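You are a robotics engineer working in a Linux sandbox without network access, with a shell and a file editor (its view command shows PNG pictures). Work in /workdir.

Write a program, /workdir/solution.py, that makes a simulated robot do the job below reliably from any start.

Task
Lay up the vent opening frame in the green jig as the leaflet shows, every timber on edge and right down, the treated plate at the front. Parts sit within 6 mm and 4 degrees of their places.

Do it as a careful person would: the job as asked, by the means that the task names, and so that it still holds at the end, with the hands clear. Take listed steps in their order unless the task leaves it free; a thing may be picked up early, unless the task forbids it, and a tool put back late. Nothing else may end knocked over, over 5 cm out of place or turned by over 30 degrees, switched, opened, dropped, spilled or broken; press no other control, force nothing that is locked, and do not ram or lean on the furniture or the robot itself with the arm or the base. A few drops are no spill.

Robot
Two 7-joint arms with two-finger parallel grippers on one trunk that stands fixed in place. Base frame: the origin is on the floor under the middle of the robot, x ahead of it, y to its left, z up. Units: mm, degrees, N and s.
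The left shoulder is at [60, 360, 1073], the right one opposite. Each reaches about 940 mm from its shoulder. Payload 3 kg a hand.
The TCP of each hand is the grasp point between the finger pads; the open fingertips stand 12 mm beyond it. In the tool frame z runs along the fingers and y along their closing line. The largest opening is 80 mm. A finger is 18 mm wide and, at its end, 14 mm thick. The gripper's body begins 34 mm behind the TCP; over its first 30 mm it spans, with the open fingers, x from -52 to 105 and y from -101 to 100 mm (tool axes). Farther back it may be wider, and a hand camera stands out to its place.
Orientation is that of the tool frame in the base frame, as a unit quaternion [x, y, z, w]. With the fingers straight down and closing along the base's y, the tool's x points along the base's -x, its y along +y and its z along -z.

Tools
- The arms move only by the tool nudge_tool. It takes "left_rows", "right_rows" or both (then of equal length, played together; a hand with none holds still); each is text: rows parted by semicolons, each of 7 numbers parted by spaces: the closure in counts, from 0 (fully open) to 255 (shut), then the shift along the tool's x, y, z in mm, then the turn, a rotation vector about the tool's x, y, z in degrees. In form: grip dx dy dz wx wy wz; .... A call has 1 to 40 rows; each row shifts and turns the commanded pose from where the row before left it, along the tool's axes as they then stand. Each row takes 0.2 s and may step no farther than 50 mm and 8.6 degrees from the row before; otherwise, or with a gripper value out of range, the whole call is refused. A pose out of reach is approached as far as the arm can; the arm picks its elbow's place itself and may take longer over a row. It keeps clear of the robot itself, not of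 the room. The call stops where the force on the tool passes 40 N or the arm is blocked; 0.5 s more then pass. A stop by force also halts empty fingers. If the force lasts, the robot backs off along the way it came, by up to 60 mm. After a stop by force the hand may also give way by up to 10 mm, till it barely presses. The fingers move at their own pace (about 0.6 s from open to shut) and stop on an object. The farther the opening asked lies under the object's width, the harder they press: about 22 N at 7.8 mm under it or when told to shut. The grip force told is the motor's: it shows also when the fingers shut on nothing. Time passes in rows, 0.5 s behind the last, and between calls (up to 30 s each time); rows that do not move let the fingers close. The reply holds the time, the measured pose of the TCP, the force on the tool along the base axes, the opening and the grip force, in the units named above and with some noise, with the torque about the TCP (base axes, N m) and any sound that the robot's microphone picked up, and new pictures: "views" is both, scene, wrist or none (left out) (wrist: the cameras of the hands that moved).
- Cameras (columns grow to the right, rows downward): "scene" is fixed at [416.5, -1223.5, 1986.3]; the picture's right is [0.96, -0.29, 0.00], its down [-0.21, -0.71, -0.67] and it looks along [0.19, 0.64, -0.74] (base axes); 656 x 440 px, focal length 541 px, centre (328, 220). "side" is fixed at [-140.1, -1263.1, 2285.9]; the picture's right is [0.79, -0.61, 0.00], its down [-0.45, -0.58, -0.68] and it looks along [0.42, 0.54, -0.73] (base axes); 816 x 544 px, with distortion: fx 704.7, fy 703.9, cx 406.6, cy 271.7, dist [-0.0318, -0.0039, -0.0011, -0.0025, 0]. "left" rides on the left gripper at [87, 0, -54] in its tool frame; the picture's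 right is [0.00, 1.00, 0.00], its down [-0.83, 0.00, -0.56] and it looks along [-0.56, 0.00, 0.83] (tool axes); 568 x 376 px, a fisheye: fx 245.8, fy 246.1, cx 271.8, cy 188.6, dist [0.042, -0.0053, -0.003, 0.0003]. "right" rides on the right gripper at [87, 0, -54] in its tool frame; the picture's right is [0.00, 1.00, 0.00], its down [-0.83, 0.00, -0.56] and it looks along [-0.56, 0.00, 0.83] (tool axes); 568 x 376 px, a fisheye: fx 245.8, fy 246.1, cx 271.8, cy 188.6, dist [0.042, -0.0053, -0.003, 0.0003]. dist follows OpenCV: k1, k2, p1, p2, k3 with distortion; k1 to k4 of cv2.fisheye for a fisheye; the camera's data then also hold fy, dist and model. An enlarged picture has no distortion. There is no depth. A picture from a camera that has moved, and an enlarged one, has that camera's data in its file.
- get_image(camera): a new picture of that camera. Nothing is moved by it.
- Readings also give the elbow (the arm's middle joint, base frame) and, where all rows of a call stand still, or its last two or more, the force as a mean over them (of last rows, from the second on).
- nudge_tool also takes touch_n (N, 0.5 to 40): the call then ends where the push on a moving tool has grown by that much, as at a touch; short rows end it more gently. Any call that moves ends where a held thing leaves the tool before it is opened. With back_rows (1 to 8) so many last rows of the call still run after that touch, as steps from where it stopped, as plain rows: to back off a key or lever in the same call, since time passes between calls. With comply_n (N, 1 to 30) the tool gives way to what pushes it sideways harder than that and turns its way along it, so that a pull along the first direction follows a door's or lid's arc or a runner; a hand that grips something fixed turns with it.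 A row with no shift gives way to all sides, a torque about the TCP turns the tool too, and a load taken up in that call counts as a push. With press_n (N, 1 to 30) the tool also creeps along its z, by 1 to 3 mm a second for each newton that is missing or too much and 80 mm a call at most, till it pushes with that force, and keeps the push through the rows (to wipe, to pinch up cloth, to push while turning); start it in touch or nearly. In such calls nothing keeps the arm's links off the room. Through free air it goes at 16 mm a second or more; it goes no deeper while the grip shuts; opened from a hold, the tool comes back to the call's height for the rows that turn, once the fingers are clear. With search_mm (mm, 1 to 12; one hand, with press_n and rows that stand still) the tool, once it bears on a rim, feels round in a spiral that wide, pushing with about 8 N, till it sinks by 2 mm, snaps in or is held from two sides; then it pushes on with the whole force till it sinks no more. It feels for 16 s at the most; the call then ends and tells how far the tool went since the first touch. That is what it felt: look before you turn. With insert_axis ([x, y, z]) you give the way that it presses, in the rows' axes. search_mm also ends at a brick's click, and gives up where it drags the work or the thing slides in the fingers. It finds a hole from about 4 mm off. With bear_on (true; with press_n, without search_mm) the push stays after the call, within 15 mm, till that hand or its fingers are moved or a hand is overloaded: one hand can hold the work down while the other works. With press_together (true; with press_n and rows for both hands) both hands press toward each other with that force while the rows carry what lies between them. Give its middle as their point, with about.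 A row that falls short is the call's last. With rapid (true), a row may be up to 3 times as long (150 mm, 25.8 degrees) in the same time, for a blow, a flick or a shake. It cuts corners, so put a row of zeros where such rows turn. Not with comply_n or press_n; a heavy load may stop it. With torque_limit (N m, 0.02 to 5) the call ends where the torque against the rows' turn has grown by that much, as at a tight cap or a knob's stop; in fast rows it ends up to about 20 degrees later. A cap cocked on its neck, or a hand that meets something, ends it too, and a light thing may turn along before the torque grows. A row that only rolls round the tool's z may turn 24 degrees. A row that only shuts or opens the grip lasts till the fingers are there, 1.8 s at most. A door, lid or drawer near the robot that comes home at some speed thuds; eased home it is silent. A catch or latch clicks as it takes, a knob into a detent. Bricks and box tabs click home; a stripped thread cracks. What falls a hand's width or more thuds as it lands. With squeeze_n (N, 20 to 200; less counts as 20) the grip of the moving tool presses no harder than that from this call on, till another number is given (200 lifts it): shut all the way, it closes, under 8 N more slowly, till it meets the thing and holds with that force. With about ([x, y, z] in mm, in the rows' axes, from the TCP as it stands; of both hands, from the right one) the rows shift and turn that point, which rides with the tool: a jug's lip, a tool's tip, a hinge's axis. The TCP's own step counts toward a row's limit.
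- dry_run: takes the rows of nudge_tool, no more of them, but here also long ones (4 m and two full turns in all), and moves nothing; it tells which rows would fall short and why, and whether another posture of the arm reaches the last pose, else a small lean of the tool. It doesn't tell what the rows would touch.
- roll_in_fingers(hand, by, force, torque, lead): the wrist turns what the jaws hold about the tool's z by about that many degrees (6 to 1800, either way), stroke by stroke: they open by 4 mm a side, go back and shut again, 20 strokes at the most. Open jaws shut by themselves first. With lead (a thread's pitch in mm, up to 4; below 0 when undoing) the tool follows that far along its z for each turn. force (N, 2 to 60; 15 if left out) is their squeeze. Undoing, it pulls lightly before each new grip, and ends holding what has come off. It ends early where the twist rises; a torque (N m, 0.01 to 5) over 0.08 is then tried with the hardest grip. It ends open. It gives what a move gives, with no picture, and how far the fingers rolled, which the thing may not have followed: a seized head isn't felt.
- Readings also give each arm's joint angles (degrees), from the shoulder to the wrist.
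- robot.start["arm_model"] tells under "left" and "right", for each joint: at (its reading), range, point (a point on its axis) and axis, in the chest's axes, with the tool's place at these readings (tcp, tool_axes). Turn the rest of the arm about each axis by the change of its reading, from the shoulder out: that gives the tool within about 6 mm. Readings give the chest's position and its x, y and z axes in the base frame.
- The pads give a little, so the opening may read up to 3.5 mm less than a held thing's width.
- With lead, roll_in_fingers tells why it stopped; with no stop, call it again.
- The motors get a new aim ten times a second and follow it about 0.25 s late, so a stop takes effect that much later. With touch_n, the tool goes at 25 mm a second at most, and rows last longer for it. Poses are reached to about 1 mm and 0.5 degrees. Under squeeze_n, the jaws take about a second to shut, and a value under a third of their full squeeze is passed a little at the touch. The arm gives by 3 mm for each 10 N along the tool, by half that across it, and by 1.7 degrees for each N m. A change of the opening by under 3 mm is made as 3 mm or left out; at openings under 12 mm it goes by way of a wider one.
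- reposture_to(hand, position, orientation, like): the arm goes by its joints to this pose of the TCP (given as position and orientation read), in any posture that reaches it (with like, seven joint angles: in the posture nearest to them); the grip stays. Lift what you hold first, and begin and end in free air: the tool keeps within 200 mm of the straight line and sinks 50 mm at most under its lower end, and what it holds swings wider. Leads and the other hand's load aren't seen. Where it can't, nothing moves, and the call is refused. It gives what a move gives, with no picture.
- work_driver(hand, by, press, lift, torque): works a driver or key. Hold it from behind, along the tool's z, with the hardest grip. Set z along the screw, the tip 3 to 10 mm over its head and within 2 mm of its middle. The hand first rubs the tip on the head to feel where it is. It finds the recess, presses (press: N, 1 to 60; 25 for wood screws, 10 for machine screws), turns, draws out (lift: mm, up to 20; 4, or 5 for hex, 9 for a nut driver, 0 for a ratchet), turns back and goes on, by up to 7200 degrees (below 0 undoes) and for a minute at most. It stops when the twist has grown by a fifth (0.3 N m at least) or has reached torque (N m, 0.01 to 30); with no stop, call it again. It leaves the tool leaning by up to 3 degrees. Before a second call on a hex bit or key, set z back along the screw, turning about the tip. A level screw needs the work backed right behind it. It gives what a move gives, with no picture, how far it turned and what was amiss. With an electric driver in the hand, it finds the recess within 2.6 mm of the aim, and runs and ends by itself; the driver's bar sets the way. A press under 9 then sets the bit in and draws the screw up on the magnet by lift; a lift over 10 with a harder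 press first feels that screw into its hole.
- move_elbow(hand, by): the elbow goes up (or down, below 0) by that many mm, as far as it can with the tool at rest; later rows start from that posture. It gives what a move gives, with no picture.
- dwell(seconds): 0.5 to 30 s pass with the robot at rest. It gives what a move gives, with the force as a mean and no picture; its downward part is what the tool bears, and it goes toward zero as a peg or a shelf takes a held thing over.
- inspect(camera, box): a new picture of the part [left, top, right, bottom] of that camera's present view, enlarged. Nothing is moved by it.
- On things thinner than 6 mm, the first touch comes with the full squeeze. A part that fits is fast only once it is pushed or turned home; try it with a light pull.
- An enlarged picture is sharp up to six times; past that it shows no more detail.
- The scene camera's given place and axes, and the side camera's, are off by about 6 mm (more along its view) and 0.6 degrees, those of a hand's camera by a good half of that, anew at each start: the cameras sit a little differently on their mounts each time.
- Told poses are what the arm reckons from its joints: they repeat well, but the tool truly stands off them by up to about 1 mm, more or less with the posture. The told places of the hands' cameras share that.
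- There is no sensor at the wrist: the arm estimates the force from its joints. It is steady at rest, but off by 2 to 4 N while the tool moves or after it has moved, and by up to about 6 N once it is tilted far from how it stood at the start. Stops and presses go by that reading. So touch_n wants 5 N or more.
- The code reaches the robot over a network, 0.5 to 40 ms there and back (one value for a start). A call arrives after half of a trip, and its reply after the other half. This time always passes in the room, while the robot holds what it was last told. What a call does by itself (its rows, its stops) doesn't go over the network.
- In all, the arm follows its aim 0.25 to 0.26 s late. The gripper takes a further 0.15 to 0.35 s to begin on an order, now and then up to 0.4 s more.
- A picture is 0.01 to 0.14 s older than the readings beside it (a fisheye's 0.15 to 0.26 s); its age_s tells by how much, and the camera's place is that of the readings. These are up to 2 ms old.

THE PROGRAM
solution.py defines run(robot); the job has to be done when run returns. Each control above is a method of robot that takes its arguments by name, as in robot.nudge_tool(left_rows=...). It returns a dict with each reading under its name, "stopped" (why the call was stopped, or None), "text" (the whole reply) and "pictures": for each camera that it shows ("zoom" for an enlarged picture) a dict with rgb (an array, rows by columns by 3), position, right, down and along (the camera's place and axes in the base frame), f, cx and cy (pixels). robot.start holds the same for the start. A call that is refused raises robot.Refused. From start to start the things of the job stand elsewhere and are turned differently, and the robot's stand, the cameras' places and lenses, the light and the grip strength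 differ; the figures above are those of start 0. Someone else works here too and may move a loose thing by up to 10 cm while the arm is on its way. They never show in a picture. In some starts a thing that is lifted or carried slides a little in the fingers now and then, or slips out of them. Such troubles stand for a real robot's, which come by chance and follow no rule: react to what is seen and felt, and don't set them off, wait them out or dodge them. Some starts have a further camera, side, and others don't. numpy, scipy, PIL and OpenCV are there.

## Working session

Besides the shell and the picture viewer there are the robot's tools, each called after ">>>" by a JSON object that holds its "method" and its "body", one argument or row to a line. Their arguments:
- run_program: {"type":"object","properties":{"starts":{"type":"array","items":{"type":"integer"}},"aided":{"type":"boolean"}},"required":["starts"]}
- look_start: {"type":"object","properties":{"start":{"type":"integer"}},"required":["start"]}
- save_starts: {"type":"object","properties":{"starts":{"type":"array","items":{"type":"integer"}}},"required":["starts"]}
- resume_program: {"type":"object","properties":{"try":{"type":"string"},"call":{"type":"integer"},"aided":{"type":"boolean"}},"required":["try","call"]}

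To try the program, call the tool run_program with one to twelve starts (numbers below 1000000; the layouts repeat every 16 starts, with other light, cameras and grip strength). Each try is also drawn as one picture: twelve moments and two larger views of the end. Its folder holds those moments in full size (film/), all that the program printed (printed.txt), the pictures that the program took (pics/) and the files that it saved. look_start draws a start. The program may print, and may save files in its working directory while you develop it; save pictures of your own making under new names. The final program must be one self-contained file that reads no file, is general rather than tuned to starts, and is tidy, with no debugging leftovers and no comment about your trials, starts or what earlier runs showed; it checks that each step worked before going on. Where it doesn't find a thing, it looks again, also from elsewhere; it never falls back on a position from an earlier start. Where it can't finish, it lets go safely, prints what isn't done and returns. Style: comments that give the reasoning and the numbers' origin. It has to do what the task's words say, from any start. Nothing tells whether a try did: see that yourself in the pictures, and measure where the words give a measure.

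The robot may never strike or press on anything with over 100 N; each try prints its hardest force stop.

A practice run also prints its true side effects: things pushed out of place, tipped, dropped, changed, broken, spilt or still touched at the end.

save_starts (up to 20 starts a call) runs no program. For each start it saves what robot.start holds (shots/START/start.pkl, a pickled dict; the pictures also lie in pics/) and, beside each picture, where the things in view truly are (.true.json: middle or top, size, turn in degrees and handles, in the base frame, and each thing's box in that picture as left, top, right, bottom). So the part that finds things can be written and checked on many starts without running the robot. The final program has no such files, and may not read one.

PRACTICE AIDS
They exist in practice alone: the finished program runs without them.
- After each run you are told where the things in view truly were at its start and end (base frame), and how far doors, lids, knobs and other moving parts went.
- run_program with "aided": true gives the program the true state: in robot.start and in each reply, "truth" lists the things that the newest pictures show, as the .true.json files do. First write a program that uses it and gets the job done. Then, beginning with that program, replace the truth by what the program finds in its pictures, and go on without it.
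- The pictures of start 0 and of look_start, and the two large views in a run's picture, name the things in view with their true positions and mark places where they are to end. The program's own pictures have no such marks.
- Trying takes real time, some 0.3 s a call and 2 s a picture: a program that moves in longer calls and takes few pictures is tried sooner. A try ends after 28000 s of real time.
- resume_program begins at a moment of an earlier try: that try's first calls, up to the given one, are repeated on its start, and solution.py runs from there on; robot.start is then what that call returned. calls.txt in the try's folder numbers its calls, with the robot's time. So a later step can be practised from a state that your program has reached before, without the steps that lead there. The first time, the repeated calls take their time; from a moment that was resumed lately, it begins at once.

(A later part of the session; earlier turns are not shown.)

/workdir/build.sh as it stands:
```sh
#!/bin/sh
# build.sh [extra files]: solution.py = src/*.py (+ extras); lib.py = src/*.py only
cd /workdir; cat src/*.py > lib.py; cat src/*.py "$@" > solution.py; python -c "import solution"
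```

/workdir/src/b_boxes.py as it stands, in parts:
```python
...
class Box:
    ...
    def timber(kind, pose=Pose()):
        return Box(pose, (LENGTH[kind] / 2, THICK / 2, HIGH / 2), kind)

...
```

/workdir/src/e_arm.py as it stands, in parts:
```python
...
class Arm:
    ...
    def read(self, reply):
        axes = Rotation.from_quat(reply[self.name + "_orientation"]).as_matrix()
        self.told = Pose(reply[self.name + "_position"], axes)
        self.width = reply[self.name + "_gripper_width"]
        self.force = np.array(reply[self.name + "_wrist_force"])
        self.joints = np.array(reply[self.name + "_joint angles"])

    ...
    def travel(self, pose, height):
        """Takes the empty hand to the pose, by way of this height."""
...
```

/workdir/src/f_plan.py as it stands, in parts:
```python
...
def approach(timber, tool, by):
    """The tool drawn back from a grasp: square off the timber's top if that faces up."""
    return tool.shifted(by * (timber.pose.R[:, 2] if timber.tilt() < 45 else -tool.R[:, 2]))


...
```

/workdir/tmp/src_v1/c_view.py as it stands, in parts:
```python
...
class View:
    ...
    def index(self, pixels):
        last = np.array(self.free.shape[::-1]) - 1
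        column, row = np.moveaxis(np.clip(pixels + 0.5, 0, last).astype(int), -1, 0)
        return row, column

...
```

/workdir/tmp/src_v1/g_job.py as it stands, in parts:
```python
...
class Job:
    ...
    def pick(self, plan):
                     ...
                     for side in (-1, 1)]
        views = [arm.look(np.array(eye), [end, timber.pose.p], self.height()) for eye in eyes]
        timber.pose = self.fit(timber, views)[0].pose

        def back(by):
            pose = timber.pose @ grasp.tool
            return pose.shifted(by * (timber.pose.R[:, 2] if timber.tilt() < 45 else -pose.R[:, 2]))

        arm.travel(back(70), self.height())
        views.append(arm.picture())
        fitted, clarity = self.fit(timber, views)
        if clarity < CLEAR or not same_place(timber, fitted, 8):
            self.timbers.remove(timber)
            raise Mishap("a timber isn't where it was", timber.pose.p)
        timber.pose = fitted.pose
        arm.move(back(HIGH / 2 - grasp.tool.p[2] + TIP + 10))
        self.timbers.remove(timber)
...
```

```bash
cd /workdir && cat tmp/dbg.py tmp/res.py t_plan.py tp.sh rv.py; cat tmp/x_rake.py; ls runs | tail -30
```

```text
# ======== development wrapper (not part of the solution)
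import pickle as _pk, time as _tm, sys as _sys, traceback as _tb
np.set_printoptions(suppress=True, linewidth=220, precision=1)
_K={'treated sole plate':'sole plate','top plate':'top plate','king stud':'king stud','header piece':'header','jack stud':'jack stud','cripple block':'cripple','rough sill':'sill'}
_S={'truth':[],'clock':0,'n':0,'views':[],'short':[],'job':None,'states':[]}
def log(*a,short=False):
    t=' '.join(str(x) for x in a)
    with open('log.txt','a') as f: f.write(f"{_S['n']:4d} {_S['clock']:5.0f} {t}\n")
    if short: _S['short'].append(f"[{_S['n']}] {t}")
class _Proxy:
    def __init__(s,r): s._r=r; s.start=r.start; s.Refused=r.Refused; _S['truth']=r.start.get('truth',[])
    def __getattr__(s,name):
        def call(**k):
            _S['n']+=1
            r=getattr(s._r,name)(**k)
            if r.get('truth'): _S['truth']=r['truth']
            _S['clock']=r.get('clock',_S['clock']); _S['reply']=r
            for h in('left','right'):
                j=r.get(h+'_joint angles')
                if j is not None and (h+'_rows' in k or k.get('hand')==h):
                    w=max(abs(j[0]),abs(j[2]),abs(j[4]))
                    if abs(w-_S.get(h,0))>20 and max(w,_S.get(h,0))>70 or name=='reposture_to': log('   joints',name[:5],h,np.round(j),np.round(r[h+'_position']))
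                    if abs(w-_S.get(h,0))>20: _S[h]=w
            if r.get('stopped'): log('   stop:',r['stopped'][:110], np.array(r.get('left_wrist_force' if 'left_rows' in k else 'right_wrist_force')))
            if 'out of reach' in r.get('text',''): log('   SHORT',[l for l in r['text'].split('\n') if 'out of reach' in l][0][-90:],short=True)
            snd=[l for l in r.get('text','').split('\n') if 'thud' in l or 'sound' in l.lower()]
            if snd: log('   sound:',snd[0][:100])
            return r
        return call
def _true(t):
    c=[x for x in _S['truth'] if _K.get(x['name'])==t.kind]
    if not c: return ''
    x=min(c,key=lambda x:np.linalg.norm(np.array(x['centre'])-(710,-150,818)-t.pose.p))
    d=t.pose.p-(np.array(x['centre'])-(710,-150,818))
    return f"err {d} yaw {(t.pose.heading()-x['yaw']+90)%180-90:.1f} truetilt {x['tilt']}"
def _show(t): return f"{t.kind} {t.pose.p} h{t.pose.heading():.1f} t{t.tilt():.1f} {_true(t)}"
def _wrap(owner,name,before=None,after=None):
    f=getattr(owner,name) if not isinstance(owner,dict) else owner[name]
    def g(*a,**k):
        if before: before(*a,**k)
        r=f(*a,**k)
        if after: after(r,*a,**k)
        return r
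    if isinstance(owner,dict): owner[name]=g
    else: setattr(owner,name,g)
def _view(r,self,picture,tcp,opening,frame=Pose(),error=np.zeros(6)):
    st=[f.name for f in _tb.extract_stack() if f.name not in('g','<listcomp>','<genexpr>')]
    _S['views'].append(dict(n=_S['n'],meta={k:v for k,v in picture.items() if k!='rgb'},tcp=np.array(tcp),opening=opening,frame=(frame.p,frame.R),error=np.array(error),stack=st[-7:-1],truth=_S['truth']))
_wrap(View,'__init__',after=_view)
def _state(job):
    _S['states'].append(dict(n=_S['n'],timbers=[(t.kind,t.pose.p,t.pose.R) for t in job.timbers],truth=_S['truth'],arms={a.name:(a.frame.p,a.frame.R,a.error,a.aim.p,a.aim.R,a.opening) for a in job.arms},leaflet=job.leaflet and (job.leaflet.pose.p,job.leaflet.pose.R,job.leaflet.half),area=job.area,parked=[a.name for a in job.parked]))
_wrap(Job,'__init__',after=lambda r,j,*a:_S.update(job=j))
_wrap(Job,'advance',before=_state)
_wrap(Job,'calibrate',after=lambda r,j,a:log('cal',a.name,a.frame.p,round(a.frame.heading(),2),a.error))
_wrap(Job,'survey',after=lambda r,j,a:[log('  seen',_show(t)) for t in j.timbers if t.pose.p[1]*a.side>0])
_wrap(globals(),'find_leaflet',after=lambda r,*a:log('leaflet',(r.pose@Pose((-30,0,0))).apply([(0,210,-148),(0,-210,-148)])[:,:2].round().tolist()))
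def _pick(j,p):
    g=p.grasp.tool; M=g.R if g.R[1,1]>0 else turn(Z,180)@g.R
    log(f"PICK {p.arm.name} {_show(p.timber)} d{44.5-g.p[2]:.0f} L{turn_of(DOWN@M)[1]:.0f} u{g.p[0]:.0f} o{p.grasp.opening:.0f} r{p.roll} -> {'slot' if p.slot else 'bench'} {p.goal.p}")
_wrap(Job,'pick',before=_pick)
_wrap(Job,'fit',after=lambda r,j,t,v:(len(v)<5 or r[1]<0.5) and log('  fit',len(v),_show(r[0]),f'clarity {r[1]:.2f}'))
_wrap(Arm,'take',after=lambda r,a,t:log('  took',a.width,_S['reply'].get(a.name+'_finger_force'),_show(a.carried())))
_wrap(globals(),'in_fingers',after=lambda r,h,v,*a:log(f"  hold slide {(h.pose.p-r[0].pose.p)@h.pose.R[:,2]:.1f} swing {turn_of(r[0].pose.R@h.pose.R.T)[1]:.1f} score {r[1]:.2f}"))
_wrap(Arm,'feel',after=lambda r,a,*p,**k:log('  feel',r,'tcp',a.pose.p,'F',a.force,_show(a.carried()) if a.held else ''))
def _refine(r,t,v,b=(),spans=None,free=None,most=16):
    if _sys._getframe(2).f_code.co_name=='examine': log('  exam',_show(r[0]),f'clarity {r[1]:.2f}')
_wrap(globals(),'refine',after=_refine)
_wrap(Job,'rescan',before=lambda j,p:(_state(j),log('RESCAN',p,j.missing())),after=lambda r,j,p:([log('  loose',_show(t)) for t in j.loose() if not t.level() or t.tilt()>1 or t.pose.p[2]>28 or not any(k==t.kind and np.linalg.norm(p-t.pose.p)<3 for k,p,R in _S['states'][-1]['timbers'])],log('  missing',j.missing())))
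_wrap(Mishap,'__init__',before=lambda m,why,place:log('MISHAP',why,np.round(place),short=True))
_wrap(Stuck,'__init__',before=lambda m,*a:log('STUCK',*a,short=True))
_run=run
def run(robot):
    t0=_tm.time()
    try: _run(_Proxy(robot))
    except Exception: log('CRASH',_tb.format_exc()[-900:],short=True)
    _state(_S['job'])
    _pk.dump({k:_S[k] for k in('views','states')},open('dbg.pkl','wb'))
    log('END',f"{_tm.time()-t0:.0f}s real, {len(_S['views'])} views, open {len(_S['job'].open_slots())}",short=True)
    print('\n'.join(_S['short'][-8:]))


def restore(robot,path,n):
    """Job as it was at the last saved state before call n."""
    S=_pk.load(open(path,'rb'))['states']; st=[s for s in S if s['n']<=n][-1]
    job=Job(robot); job.timbers=[Box.timber(k,Pose(p,R)) for k,p,R in st['timbers']]
    for a in job.arms:
        p,R,e,ap,aR,o=st['arms'][a.name]; a.frame=Pose(p,R); a.error=e; a.opening=o
        if st['n']==n: a.aim=Pose(ap,aR)
        if a.name in st['parked']: job.parked.add(a)
    job.leaflet=Box(Pose(*st['leaflet'][:2]),st['leaflet'][2]); job.area=st['area']
    return job
# kinematic dry run of the planner on the saved layouts
from lib import *; from data import *; import time,sys,json,glob,pickle
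np.set_printoptions(suppress=True,linewidth=200,precision=0)
class R: pass
LF={0:(231,265,279,-159),1:(227,291,373,-105),2:(231,222,354,-163),3:(250,294,329,-119),8:(313,178,262,-240),15:(379,215,344,-201),4:(208,316,327,-87),5:(405,186,286,-217),6:(293,321,262,-98),7:(370,184,314,-233),9:(333,300,239,-109),10:(282,163,286,-257),11:(374,225,304,-189),12:(252,240,316,-175),13:(390,251,312,-162),14:(253,377,234,-43)}
for s in map(int,sys.argv[1:]):
    t0=time.time(); r=R(); r.start=pickle.load(open(f'shots/{s}/start.pkl','rb')); job=Job(r); T={}
    for f in glob.glob(f'shots/{s}/pics/*.true.json'):
        L=json.load(open(f)); L=L if isinstance(L,list) else L['things']
        for x in L:
            if x['name'] in KIND: T[str(x['centre'])]=x
    job.timbers=[Box.timber(KIND[x['name']],Pose([x['centre'][0]-710,x['centre'][1]+150,26.5],turn(Z,x['yaw']))) for x in T.values()]
    bl,br=np.array(LF[s],float).reshape(2,2); d=bl-br
    job.leaflet=Box(Pose((*(bl+br)/2,BENCH),turn(Z,np.degrees(np.arctan2(-d[0],d[1]))))@Pose(R=turn(Y,30))@Pose((30,0,148)),(38,220,158))
    for a in job.arms: a.frame=Pose(J0)
    m=np.array([t.pose.p[:2] for t in job.timbers]); job.area=m.min(0)+(20,0),m.max(0); out=[]
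    def pick(p):
        a=p.arm; job.timbers.remove(p.timber); a.told=a.frame@p.timber.pose@p.grasp.tool; a.held=p.timber.at(p.grasp.tool.inv())
        w=route(a,p.timber,p.grasp.tool,p.goal,job.solids()); g=p.grasp.tool; M=g.R if g.R[1,1]>0 else turn(Z,180)@g.R
        out.append(f"{a.name[0]}{p.timber.kind[:2]}{'' if p.slot else '>'} {'E'*int(abs(g.R[1,1])<.5)}d{44.5-g.p[2]:.0f}"+(f" L{turn_of(DOWN@M)[1]:.0f}" if abs(M[0,2])>.01 else '')+(f" u{g.p[0]:.0f}" if g.p[0] else '')+(f" o{p.grasp.opening:.0f}" if p.grasp.opening<52 else '')+(f" r{p.roll}" if p.roll else '')+(f" t{a.twist(a.pose.R):.0f}" if abs(a.twist(a.pose.R))>60 else '')+(f" h{w[0].p[2]-44.5:.0f}"*int(w[0].p[2]>160)+(f" p{(w[0].p-w[1].p)[0]:.0f}" if (w[0].p-w[1].p)[0] else '') if w else ' NOROUTE'))
    job.pick=pick
    job.insert=lambda p: job.timbers.append(p.timber.at(p.slot.box.pose.shifted(-p.short*p.slot.home)))
    def ph(t,slot):
        for a in sorted(job.arms,key=lambda a:a.name=='left'):
            k=push(a,t,slot.home,slot.lacks(t)+3,job.solids(t))
            if k: out.append(f"push{a.name[0]} z{k[0].p[2]-12.2:.0f} L{np.degrees(np.arccos(-k[0].R[2,2])):.0f}"); t.pose=slot.box.pose; return True
    job.push_home=ph
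    job.set_down=lambda p: job.timbers.append(p.timber.at(p.goal))
    try:
        for i in range(28):
            if not job.open_slots(): break
            job.advance()
    except Stuck as e: out.append('STUCK '+str(e))
    print(s,len(T),round(time.time()-t0),'|'.join(out),flush=True)
./build.sh; export OMP_NUM_THREADS=1; (python t_plan.py 0 1 2 3 4 5 6 7 > tmp/o1 2>&1 &  python t_plan.py 8 9 10 11 12 13 14 15 > tmp/o2 2>&1; wait); cat tmp/o1 tmp/o2
# rebuild the Views of a debug run
import pickle,glob,numpy as np,cv2,lib
from data import sheet,draw,KIND,J0
class Run:
    def __init__(s,d):
        s.d=d if '/' in d else 'runs/'+d; D=pickle.load(open(s.d+'/dbg.pkl','rb')); s.views,s.states=D['views'],D['states']
        s.files=sorted(glob.glob(s.d+'/pics/*_zoom.png'),key=lambda f:int(f.split('/')[-1].split('_')[0])); assert len(s.files)==len(s.views),(len(s.files),len(s.views))
    def view(s,i):
        d=s.views[i]; pic=dict(d['meta'],rgb=cv2.imread(s.files[i])[:,:,::-1].copy())
        v=lib.View(pic,d['tcp'],d['opening'],lib.Pose(*d['frame']),d['error']); v.rgb=pic['rgb']; v.n=d['n']; v.stack=d['stack']; v.truth=d['truth']; return v
    def between(s,a,b): return [s.view(i) for i,d in enumerate(s.views) if a<=d['n']<=b]
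    def tagged(s,t): return [s.view(i) for i,d in enumerate(s.views) if t in d['stack']]
    def timbers(s,n):
        st=[x for x in s.states if x['n']<=n][-1]; return [lib.Box.timber(k,lib.Pose(p,R)) for k,p,R in st['timbers']]
def label(im,t): cv2.putText(im,str(t),(5,25),0,0.9,(255,255,0),2); return im
if __name__=='__main__':
    import sys
    r=Run(sys.argv[1]); a,b=int(sys.argv[2]),int(sys.argv[3]); V=r.between(a,b); T=r.timbers(int(sys.argv[4])) if len(sys.argv)>4 else []
    sheet([label(draw(v,T),f'{v.n} {v.camera.p.round()}') for v in V],'a',min(len(V),4),420 if len(V)>3 else 540)

def tr(name):
    x=[x for x in _S['truth'] if _K.get(x['name'])==name][0]
    return np.array(x['centre'])-(711,-150,818),x['yaw'],x['tilt']
def locate(job,arm,t):
    p,yaw,tilt=tr(t.kind)
    flat=tilt>45 and tilt<135
    t.pose=Pose([p[0],p[1],1 if flat else 26.5],turn(Z,yaw)@turn(X,90*flat))
    arm.opening=80
    V=[arm.look(t.pose.p+(-100,s*50,260),t.corners(),150) for s in(-1,1)]
    f,c=job.fit(t,V); t.pose=f.pose
    return flat,c
def frame(t,sign):
    ax=t.pose.R[:,0]*np.sign(t.pose.R[0,0]); return ax,np.cross(Z,ax)*sign
def tip(job,arm,t,sign):
    ax,n=frame(t,sign); arm.opening=0
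    R=np.array([n,np.cross(Z,n),Z]).T@turn(Z,180)@DOWN
    a=Pose(t.pose.p*(1,1,0)-n*36+Z*(71-10+TIP),R)
    arm.travel(a,150); arm.move(a.shifted(n*55),step=6); arm.move(a.shifted(n*30+Z*80))
def rake(job,arm,t,sign,opening,d,pre,lam,along=0,end=78):
    ax,out=frame(t,sign); axis=np.cross(Z,out)   # turning about axis takes the top outward
    R0=np.array([-out,np.cross(Z,-out),Z]).T@turn(Z,180)@DOWN   # tool x toward the timber
    edge=t.pose.p*(1,1,0)+out*44.5+Z*BENCH+ax*along
    def hand(phi,press):
        if phi<=45: pivot,rel=-3*out,(3-d)*out+38*Z
        else: pivot,rel=1.24*out,-d*out+35*Z
        r=turn(axis,phi)@rel; c=edge+pivot+r-press*unit(r)
        R=turn(axis,lam*phi/75)@R0
        return Pose(c-R@(9,0,TIP),R)
    arm.opening=opening
    arm.travel(hand(0,-15),150)
    hit=arm.feel(hand(0,5),force=5,step=2); z=(arm.pose.p-hand(0,0).p).round(1); F=[]
    for seg in ([0],[5,10,15,20],[25,30,35,40],[45,50,55,60],[65,70,end]):
        st=arm.play(arm.rows([hand(p,pre*max(1-p/70,0)).shifted(Z*(z[2]+0.7)) for p in seg],2.5,2))
        F.append((round(float(arm.force@out)),round(float(arm.force[2])),tr(t.kind)[2]))
        if st: break
    arm.move(arm.pose.shifted(out*14+3*Z),step=3); arm.move(arm.pose.shifted(out*4+Z*130),step=15)
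    return bool(hit),z[2],F
def _run(robot):
    job=restore(robot,'/workdir/runs/020_start0/dbg.pkl',471); arm=job.arms[0]
    job.use(arm); job.area=np.array([-70,-520]),np.array([-60,-510]); job.move_aside(job.loose(),arm); t=job.loose()[0]; flat=False
    for par in ((0,8,4,8),(80,8,4,8),(0,8,6,8),(0,11,6,8),(0,6,3,8),(0,8,2,8)):
        if not flat:
            tip(job,arm,t,1 if t.pose.p[1]<-470 else -1); flat,c=locate(job,arm,t)
        if not flat: print('not flat',tr('sill')); continue
        b=tr('sill'); r=rake(job,arm,t,-1 if t.pose.p[1]>-480 else 1,*par); print(par,round(c,2),b,r,tr('sill'))
        flat,c=locate(job,arm,t)
010_start6
010_start9
011_start0
012_start0
013_start0
014_start0
015_start0
016_start0
017_start0
018_start0
019_start0
019_start1
019_start13
019_start2
019_start3
019_start4
019_start6
019_start8
020_start0
020_start2
020_start22
020_start24
020_start27
020_start28
020_start31
020_start4
021_start0
022_start0
023_start0
024_start0
```

```bash
cd /workdir && cat tmp/rakesim.py; cat data.py; cat t_mess.py; cat tmp/lay.py
```

```text
import mujoco,numpy as np,sys
def model(W,mb,mf,kz,ku,lam,rnd):
    c=3;a,b=44.5,19
    sec=[(s*(a-c),t*b) for s in(-1,1) for t in(-1,1)]+[(s*a,t*(b-c)) for s in(-1,1) for t in(-1,1)]
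    tv=' '.join(f'{x/1e3} {y/1e3} {z/1e3}' for x,z in sec for y in(-100,100))
    fs=[(s*(9-rnd),0) for s in(-1,1)]+[(s*9,rnd) for s in(-1,1)]+[(s*10.5,46) for s in(-1,1)]
    L=np.radians(lam); rot=lambda x,z:((x+9)*np.cos(L)+z*np.sin(L),-(x+9)*np.sin(L)+z*np.cos(L))
    fv=' '.join(f'{rot(x,z)[0]/1e3} {y/1e3} {rot(x,z)[1]/1e3}' for x,z in fs for y in(-14,14))
    return mujoco.MjModel.from_xml_string(f'''<mujoco><option timestep="0.002" cone="elliptic" impratio="10" integrator="implicitfast"/><default><geom solref="0.005 1" solimp="0.95 0.99 0.001"/></default>
<asset><mesh name="t" vertex="{tv}"/><mesh name="f" vertex="{fv}"/></asset><worldbody><geom type="plane" size="1 1 1" friction="{mb}"/>
<body pos="-0.0445 0 0.019"><joint type="slide" axis="1 0 0"/><joint type="slide" axis="0 0 1"/><joint axis="0 1 0"/><geom type="mesh" mesh="t" mass="{W/9.81}" friction="{mb}"/></body>
<body gravcomp="1"><joint name="u" type="slide" axis="1 0 0" damping="{2*np.sqrt(ku*3e3)}"/><joint name="z" type="slide" axis="0 0 1" damping="{2*np.sqrt(kz*3e3)}"/><geom type="mesh" mesh="f" mass="3" friction="{mf}"/></body></worldbody>
<actuator><position joint="u" kp="{ku*1e3}"/><position joint="z" kp="{kz*1e3}"/></actuator></mujoco>''')
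rng=np.random.default_rng(0)
def cases(n,lam):
    out=[]
    for i in range(n):
        p=dict(W=rng.choice([3.2,4.4,5,6.2,7.4]),mb=rng.uniform(.3,.6),mf=rng.uniform(.75,1.2),kz=rng.uniform(1.7,3.5),ku=rng.uniform(2,7),lam=lam,rnd=rng.uniform(.3,2))
        out.append((model(**p),p,rng.uniform(-2,2),rng.uniform(-1,1),rng.uniform(-.25,.25)))
    return out
def trial(case,x,verbose=False):
    m,p,du,dz,cp=case; d=mujoco.MjData(m); ov,pre,u1,z1,u2,z2,u3,z3=x
    pre=pre*p['W']/5
    pts=[(0,-3),(0,pre),(u1,z1+pre*.7),(u2,z2+pre*.3),(u3,z3),(u3+16,z3-3)]
    P=np.array([(-ov+du+u,38+dz*(i>0)-z+cp*min(u,5)) for i,(u,z) in enumerate(pts)])/1e3
    d.qpos[3:]=P[0]; peak=0
    for a,b in zip(P,P[1:]):
        n=max(int(np.linalg.norm(b-a)/0.015/0.02),3)
        for k in range(n):
            d.ctrl[:]=a+(b-a)*(k+1)/n; mujoco.mj_step(m,d,10); peak=max(peak,np.hypot(*d.actuator_force))
        if verbose: print(np.degrees(d.qpos[2]).round(),(d.qpos[0]*1e3).round(),d.actuator_force.round(),end=' | ')
    mujoco.mj_step(m,d,300)
    return abs(np.degrees(d.qpos[2])-90)<10 and peak<38,peak,d.qpos[0]*1e3
if __name__=='__main__':
    lam=float(sys.argv[1]); C=cases(40,lam)
    mu=np.array([9,7,16,1,27,10,33,24.]); sd=np.array([2,2,4,2,4,4,4,1.5])
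    for it in range(7):
        X=mu+sd*rng.normal(size=(36,8)); X[:,7]=np.minimum(X[:,7],27)
        S=np.array([np.mean([trial(c,x)[0] for c in C]) for x in X]); E=X[np.argsort(-S)[:9]]
        mu=E.mean(0); sd=0.6*E.std(0)+0.4*sd
        print(it,S.max(),S.mean().round(2),mu.round(1),sd.round(1),flush=True)
    R=[trial(c,mu) for c in cases(200,lam)]; print('test',np.mean([r[0] for r in R]),np.percentile([r[1] for r in R],[50,95]).round(),np.percentile([r[2] for r in R if r[0]],[5,50,95]).round())
import pickle,glob,numpy as np,cv2
def load(s):
    D={}
    for f in sorted(glob.glob(f'/workdir/runs/010_start{s}/data*.pkl')): D.update(pickle.load(open(f,'rb')))
    return D
def sheet(ims,name,cols=3,w=520):
    ims=[cv2.resize(np.ascontiguousarray(i),(w,int(w*i.shape[0]/i.shape[1])),interpolation=cv2.INTER_AREA) for i in ims]
    h=max(i.shape[0] for i in ims); ims=[np.pad(i,((0,h-i.shape[0]),(0,0),(0,0))) for i in ims]
    while len(ims)%cols: ims.append(ims[0]*0)
    cv2.imwrite(f'/workdir/pics/{name}.png',np.vstack([np.hstack(ims[i:i+cols]) for i in range(0,len(ims),cols)])[:,:,::-1])
KIND={'treated sole plate':'sole plate','top plate':'top plate','king stud':'king stud','header piece':'header','jack stud':'jack stud','cripple block':'cripple','rough sill':'sill'}
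def pinhole(c,f=230,n=640):
    from vis0 import proj
    R=np.array([c['right'],c['down'],c['along']]); u,v=np.meshgrid(np.arange(n),np.arange(480))
    P=np.stack([(u-n/2)/f,(v-260)/f,u*0+1.],-1)@R*100+c['position']; uv=proj(c,P).astype('f')
    o={k:c[k] for k in('position','right','down','along')}; o.update(f=f,cx=n/2,cy=260,rgb=cv2.remap(c['rgb'],uv[...,0],uv[...,1],cv2.INTER_CUBIC))
    return o,(cv2.remap(np.ones(c['rgb'].shape[:2],'f'),uv[...,0],uv[...,1],1)>.99)&(o['rgb'].max(-1)>3)
def view(D,k,cal):
    import lib
    d=D[k]; p,R,e=cal[d['hand']]; c=d['pic']; m=None
    if 'model' in c: c,m=pinhole(c)
    v=lib.View(c,d['tool'][0],d['width'],lib.Pose(p,R),e); v.rgb=c['rgb']
    if m is not None: v.free&=cv2.erode(m.astype(np.uint8),np.ones((7,7)))
    return v
def cals(s):
    C=pickle.load(open('/workdir/tmp/cal.pkl','rb')); return {h:C[s,h] for h in('left','right')}
def draw(v,boxes,col=(255,0,0),im=None):
    import lib
    im=v.rgb.copy() if im is None else im
    for b in boxes:
        q=v.project(b.corners())
        for i in range(8):
            for k in(1,2,4):
                if i&k==0: cv2.line(im,tuple((q[i]*8).astype(int).clip(-1e6,1e6).astype(int).tolist()),tuple((q[i|k]*8).astype(int).clip(-1e6,1e6).astype(int).tolist()),col,1,cv2.LINE_AA,3)
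    return im
J0=np.array([710,-150,818.])
from lib import *; from data import *; import time,sys
np.set_printoptions(suppress=True,linewidth=200)
ims=[]
for s in map(int,sys.argv[1:]):
    D=load(s); cal=cals(s)
    for k in (1,2,4,5):
        if f'mess{k}_0' not in D: continue
        t=time.time(); V=[view(D,f'mess{k}_{i}',cal) for i in range(5)]
        T=list({str(x):x for i in range(5) for x in D[f'mess{k}_{i}']['truth'] if x['name'] in KIND}.values())
        mid=np.mean([v.camera.p for v in V],0)*[1,1,0]+[0,(50 if D[f'mess{k}_0']['hand']=='right' else -50),0]
        known=[]; lost=[]
        for x in T:
            c=np.array(x['centre'])-J0+[-1,0,0]
            if x['tilt']==0 and abs(c[2]-26)<1.5 and x['name']!='': known.append(Box.timber(KIND[x['name']],Pose(c,turn(Z,x['yaw']))))
            elif (abs(c-mid)[:2]<200).all(): lost.append((KIND[x['name']],c,x['tilt']))
        if not lost: continue
        F=search([l[0] for l in lost],V,Box(Pose(mid+[0,0,90]),(380,380,115)),known,True)
        out=[]
        for kind,c,tilt in lost:
            b=min([b for b in F if LENGTH[b.kind]==LENGTH[kind]],key=lambda b:np.linalg.norm(b.pose.p-c),default=None)
            out.append(f'{kind[:3]} t{tilt} '+('MISSING' if b is None else f'{b.score:.0f} d{np.linalg.norm(b.pose.p-c):.0f} dt{b.tilt()-min(tilt,180-tilt):.0f}'+(' BAD' if np.linalg.norm(b.pose.p-c)>6 else '')))
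        print(s,k,round(time.time()-t),' | '.join(out),flush=True)
        if any('BAD' in o or 'MISS' in o for o in out):
            im=draw(V[0],F,im=draw(V[0],known,(0,0,255))); cv2.putText(im,f'{s} {k}',(5,25),0,1,(255,255,0),2); cv2.imwrite(f'pics/m{s}_{k}.png',im[:,:,::-1])
import json,glob,sys
sys.path.insert(0,'/workdir')
from data import KIND
for s in range(16):
    T={}
    for f in glob.glob(f'/workdir/shots/{s}/pics/*.true.json'):
        L=json.load(open(f)); L=L if isinstance(L,list) else L['things']
        for x in L:
            if x['name'] in KIND: T[str(x['centre'])]=x
    print(s,' '.join(f"{KIND[x['name']][:2]}({x['centre'][0]-710:.0f},{x['centre'][1]+150:.0f},{x['yaw']:.0f})" for x in sorted(T.values(),key=lambda x:-x['centre'][1])))
```

```bash
cd /workdir && python - <<'E'
import re
p='src/g_job.py'; s=open(p).read()
old=s[s.index("        def back(by):"):s.index("        arm.travel(back(70)")]
s=s.replace(old,"""        def back(by):
            return approach(timber, timber.pose @ grasp.tool, by)

""")
open(p,'w').write(s)
E
python tmp/lay.py; time sh tp.sh
```

```text
0 ja(-100,606,-19) ja(124,604,11) he(53,494,3) so(-2,413,-3) ki(-112,328,6) cr(88,328,1) ki(109,-317,2) cr(-111,-324,-1) cr(-202,-328,17) to(32,-408,-3) he(30,-499,1) si(68,-580,-4)
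1 ja(-136,599,3) ja(106,578,3) he(-16,506,0) so(-5,409,4) ki(-78,324,0) cr(118,322,4) cr(-97,-326,-4) ki(107,-335,1) cr(-228,-336,-4) to(75,-422,1) he(-45,-496,1) si(65,-604,11)
2 ja(-111,599,23) ja(150,589,-14) he(72,481,1) so(4,406,2) cr(206,340,-1) ki(-99,327,3) cr(-225,-305,-8) ki(103,-329,9) cr(-118,-334,-2) to(70,-425,1) he(0,-502,1) si(25,-596,6)
3 ja(-145,604,6) ja(136,601,15) he(1,495,2) so(32,405,2) cr(156,335,1) ki(-93,319,3) ki(135,-314,3) cr(-110,-334,5) cr(-199,-383,3) to(97,-400,2) he(59,-478,0) si(-74,-604,11)
4 ja(-105,600,16) ja(150,558,2) he(-60,487,0) so(104,404,-2) ki(-102,343,0) cr(119,332,0) cr(-105,-326,2) cr(-197,-327,12) ki(110,-334,0) to(15,-394,1) he(-7,-491,-1) si(-14,-606,3)
5 ja(-110,597,-4) ja(222,579,-4) he(-23,499,-1) so(58,412,-1) cr(133,344,-2) ki(-76,327,6) cr(-86,-316,-8) ki(119,-341,-1) cr(-193,-346,1) to(24,-411,-3) he(7,-476,0) si(-61,-547,-3)
6 ja(-144,558,-4) ja(80,550,2) he(26,487,0) so(80,403,2) ki(-108,337,-1) cr(207,314,4) cr(-114,-310,-1) cr(-205,-327,1) ki(111,-331,1) to(59,-402,3) he(-32,-488,-3) si(39,-592,-2)
7 ja(109,601,25) ja(-161,596,13) he(-12,472,3) so(-12,407,0) cr(126,339,1) ki(-106,330,-1) cr(-96,-325,-10) cr(-220,-328,-16) ki(128,-334,-1) to(41,-404,1) he(57,-489,0) si(5,-579,8)
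8 ja(-95,606,4) ja(213,588,15) he(-33,501,2) so(46,410,0) ki(-89,341,1) cr(130,330,-1) cr(-91,-333,4) ki(109,-334,4) cr(-224,-371,-23) to(86,-416,0) he(41,-497,-3) si(-27,-608,-1)
9 ja(73,608,-27) ja(-146,596,-24) he(-20,493,2) so(68,420,3) cr(108,334,9) ki(-122,320,2) cr(-222,-320,-18) ki(125,-328,1) cr(-89,-329,-8) to(-26,-395,-1) he(1,-491,0) si(-55,-593,1)
10 ja(91,596,-21) ja(-164,576,-3) he(-19,485,-1) so(22,415,-1) ki(-79,338,-1) cr(135,337,-6) cr(-76,-314,-1) ki(127,-322,0) cr(-224,-339,3) to(75,-408,-4) he(-10,-500,0) si(-45,-592,7)
11 ja(134,604,9) ja(-102,558,-3) he(-58,485,0) so(-16,412,-2) ki(-75,340,0) cr(137,320,-13) cr(-117,-313,1) cr(-228,-316,0) ki(113,-320,-1) to(64,-402,2) he(111,-487,3) si(-26,-592,9)
12 ja(209,590,-18) ja(-150,576,-13) he(79,484,0) so(41,414,-2) cr(140,337,-14) ki(-63,335,7) ki(108,-315,0) cr(-98,-319,-1) cr(-224,-338,-6) to(35,-415,-3) he(-12,-503,0) si(37,-561,1)
13 ja(-99,611,16) ja(169,583,20) he(23,484,-3) so(-6,415,0) ki(-59,337,-4) cr(203,322,-6) ki(139,-311,0) cr(-81,-311,0) cr(-187,-329,11) to(21,-389,0) he(53,-451,-2) si(-86,-591,13)
14 ja(168,594,-7) ja(-108,567,-2) he(-65,500,0) so(-11,400,1) ki(-110,339,-1) cr(163,339,5) ki(119,-322,1) cr(-95,-333,7) cr(-202,-393,-9) to(130,-397,1) he(103,-477,6) si(-4,-585,5)
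15 ja(147,604,28) ja(-150,598,-18) he(-10,497,2) so(60,408,4) ki(-70,328,-1) cr(163,323,1) ki(116,-323,-1) cr(-101,-331,-9) cr(-230,-347,-2) to(64,-401,2) he(58,-495,2) si(58,-579,-8)
0 12 25 lso d18|rto d18 L10 r9|rki d18|lki d18|rhe d18 r3|pushr z48 L0|lhe> d18|rhe d12|lja d12|lja> d18|rja d12|lcr Ed12 t89|pushr z52 L0|rcr Ed12 t-73|pushr z52 L0|rcr d12|rsi d12 L-10
1 12 29 lso d18|rto d18 L-10 r9|lki d18|rki d18|rhe d18 r3|pushr z48 L0|lhe> d18|rhe d12|lja d12|lja> d18|rja d12|rcr Ed12 t86|pushr z52 L0|lcr Ed12 t86|pushr z52 L0|rcr d18|rsi d12 L-15
2 12 36 lcr> d12 L25 t181|lso d18|rto d18 L-10 r9|rki d18|lki d18|rhe d18 r3|pushr z48 L0|lhe> d18|rhe d12|lja d12|lja> d18 L-5|rja d12|rcr Ed12 t88|pushr z52 L0|lcr Ed12 t90|pushr z52 L0|rcr d18|rsi d12
3 12 23 lso d18|rto d18 L-10 r9|lki d18|rki d12 L-5|rhe d18 r3|pushr z48 L0|lhe> d18|rhe d12|lja d12|lja> d18|rja d12|rcr Ed12 t-85|pushr z52 L0|rcr Ed12 t93|pushr z52 L0|lcr d8 L-10 u-10|rsi d12
4 12 25 lso d18 p140|rto d18 L-10 o44 r9|rki d18|lki d18|rhe d18 r3|pushr z48 L0|lhe> d18|rhe d12|lja d12|lja> d18 L-5|rja d12|lcr Ed12 t90|pushr z52 L0|rcr Ed12 t-78|pushr z52 L0|rcr d12|rsi d12
5 12 24 lso d18|rto d18 L-10 r9|lki d18|rki d18 L-5|rhe d18 r3|pushr z48 L0|lhe> d18|rhe d12|lja d12|lja> d12 L25 t184|rja d12|rcr Ed12 t82|pushr z52 L0|rcr Ed12 t91|pushr z52 L0|lcr d12 L-5|rsi d12
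6 12 28 lso d18|lcr> d18 L-20 u-20|rto d18 L-10 r9|rki d18|lki d18|rhe d18 r3|pushr z48 L0|lhe> d18 o44 p70|rhe d12|lja d12|lja> d18|rja d12|lcr Ed12 t90|pushr z52 L0|rcr Ed12 t89|pushr z52 L0|rcr d18|rsi d12 L-5
7 12 26 lso d18|rto d18 L-10 r9|lki d18|rki d12|rhe d18 r3|pushr z48 L0|lhe> d18|rhe d12|lja d12|lja> d18|rja d12|rcr Ed12 t80|pushr z52 L0|lcr Ed12 t89|pushr z52 L0|rcr d12|rsi d12
8 12 29 lso d18|rto d18 L-10 r9|rki d18|lki d18|rhe d18 r3|pushr z48 L0|lhe> d18|rhe d12|lja d12|lja> d18 L20 u-10 t165|rja d12|rcr Ed12 t-86|pushr z52 L0|rcr Ed12 t67|pushr z52 L0|lcr d12 u-20|rsi d12
9 12 27 lso d18|rto d18 L-5 u-10 r9|lki d18 L5|rki d18 L-10|rhe d18 r3|pushr z48 L0|lhe> d18|rhe d12|lja d12|lja> d18|rja d12|rcr Ed12 t82|pushr z52 L0|lcr Ed12 t81|pushr z52 L0|rcr d12|rsi d12
10 12 25 lso d18|rto d18 L-10 r9|lki d18|rki d18 u-10|rhe d18 r3|pushr z48 L0|lhe> d18|rhe d12|lja d12|lja> d18|rja d12|rcr Ed12 t89|pushr z52 L0|rcr Ed12 t93|pushr z52 L0|lcr d12 u-20|rsi d12
11 12 26 lso d18|rto d18 L-10 r9|rki d18|lki d18|rhe d18 L-10 r3|pushr z48 L0|lhe> d18|rhe d12|lja d12|lja> d18|rja d12|rcr Ed12 t-89|pushr z52 L0|rcr Ed12 t90|pushr z52 L0|lcr d8 L-10|rsi d12
12 12 26 lso d18|rto d18 L10 r9|rki d18|lki d18|rhe d12 o44|pushr z48 L0|lhe> d18|rhe d12|lja d12|lja> d18 L-15 u-28|rja d12|rcr Ed12 t89|pushr z52 L0|rcr Ed12 t84|pushr z52 L0|lcr d12 L-5 u-10|rsi d12
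13 12 28 lcr> d12 L25 t186|lso d18|rto d18 o44 r12|lki d18|rki d12 L-5|rhe d18 r3|pushr z48 L0|lhe> d18|rhe d12|lja d12|lja> d18 L-10|rja d12|rcr Ed12 t90|pushr z52 L0|lcr Ed12 t60|pushr z52 L0|rcr d18 L-5|rsi d12
14 12 24 lso d18 o47|rto d18 L-10 r9|rki d18|lki d18|rhe d18 L-5 r3|pushr z48 L0|lhe> d18|rhe d12|lja d12|lja> d18 L-10|rja d12|rcr Ed12 t-83|pushr z52 L0|rcr Ed12 t81|pushr z52 L0|lcr d8 L-10 u-20|rsi d12
15 12 24 lso d18|rto d18 L-10 r9|rki d18|lki d18|rhe d18 r3|pushr z48 L0|lhe> d18|rhe d12|lja d12|lja> d18 L-5|rja d12|rcr Ed12 t81|pushr z52 L0|rcr Ed12 t88|pushr z52 L0|lcr d8 L-10 u-20|rsi d12 L-5
real	3m37.504s
user	7m2.103s
sys	0m0.964s
```

View /workdir/start0/pics/000_scene.png

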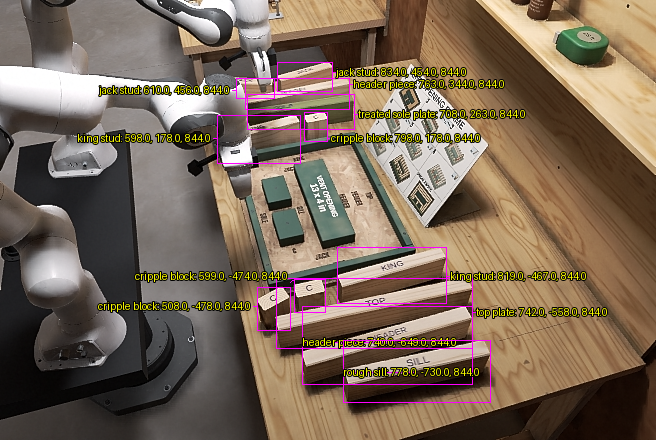

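```bash
cd /workdir && ./build.sh tmp/dbg.py
```

```text
(no output)
```

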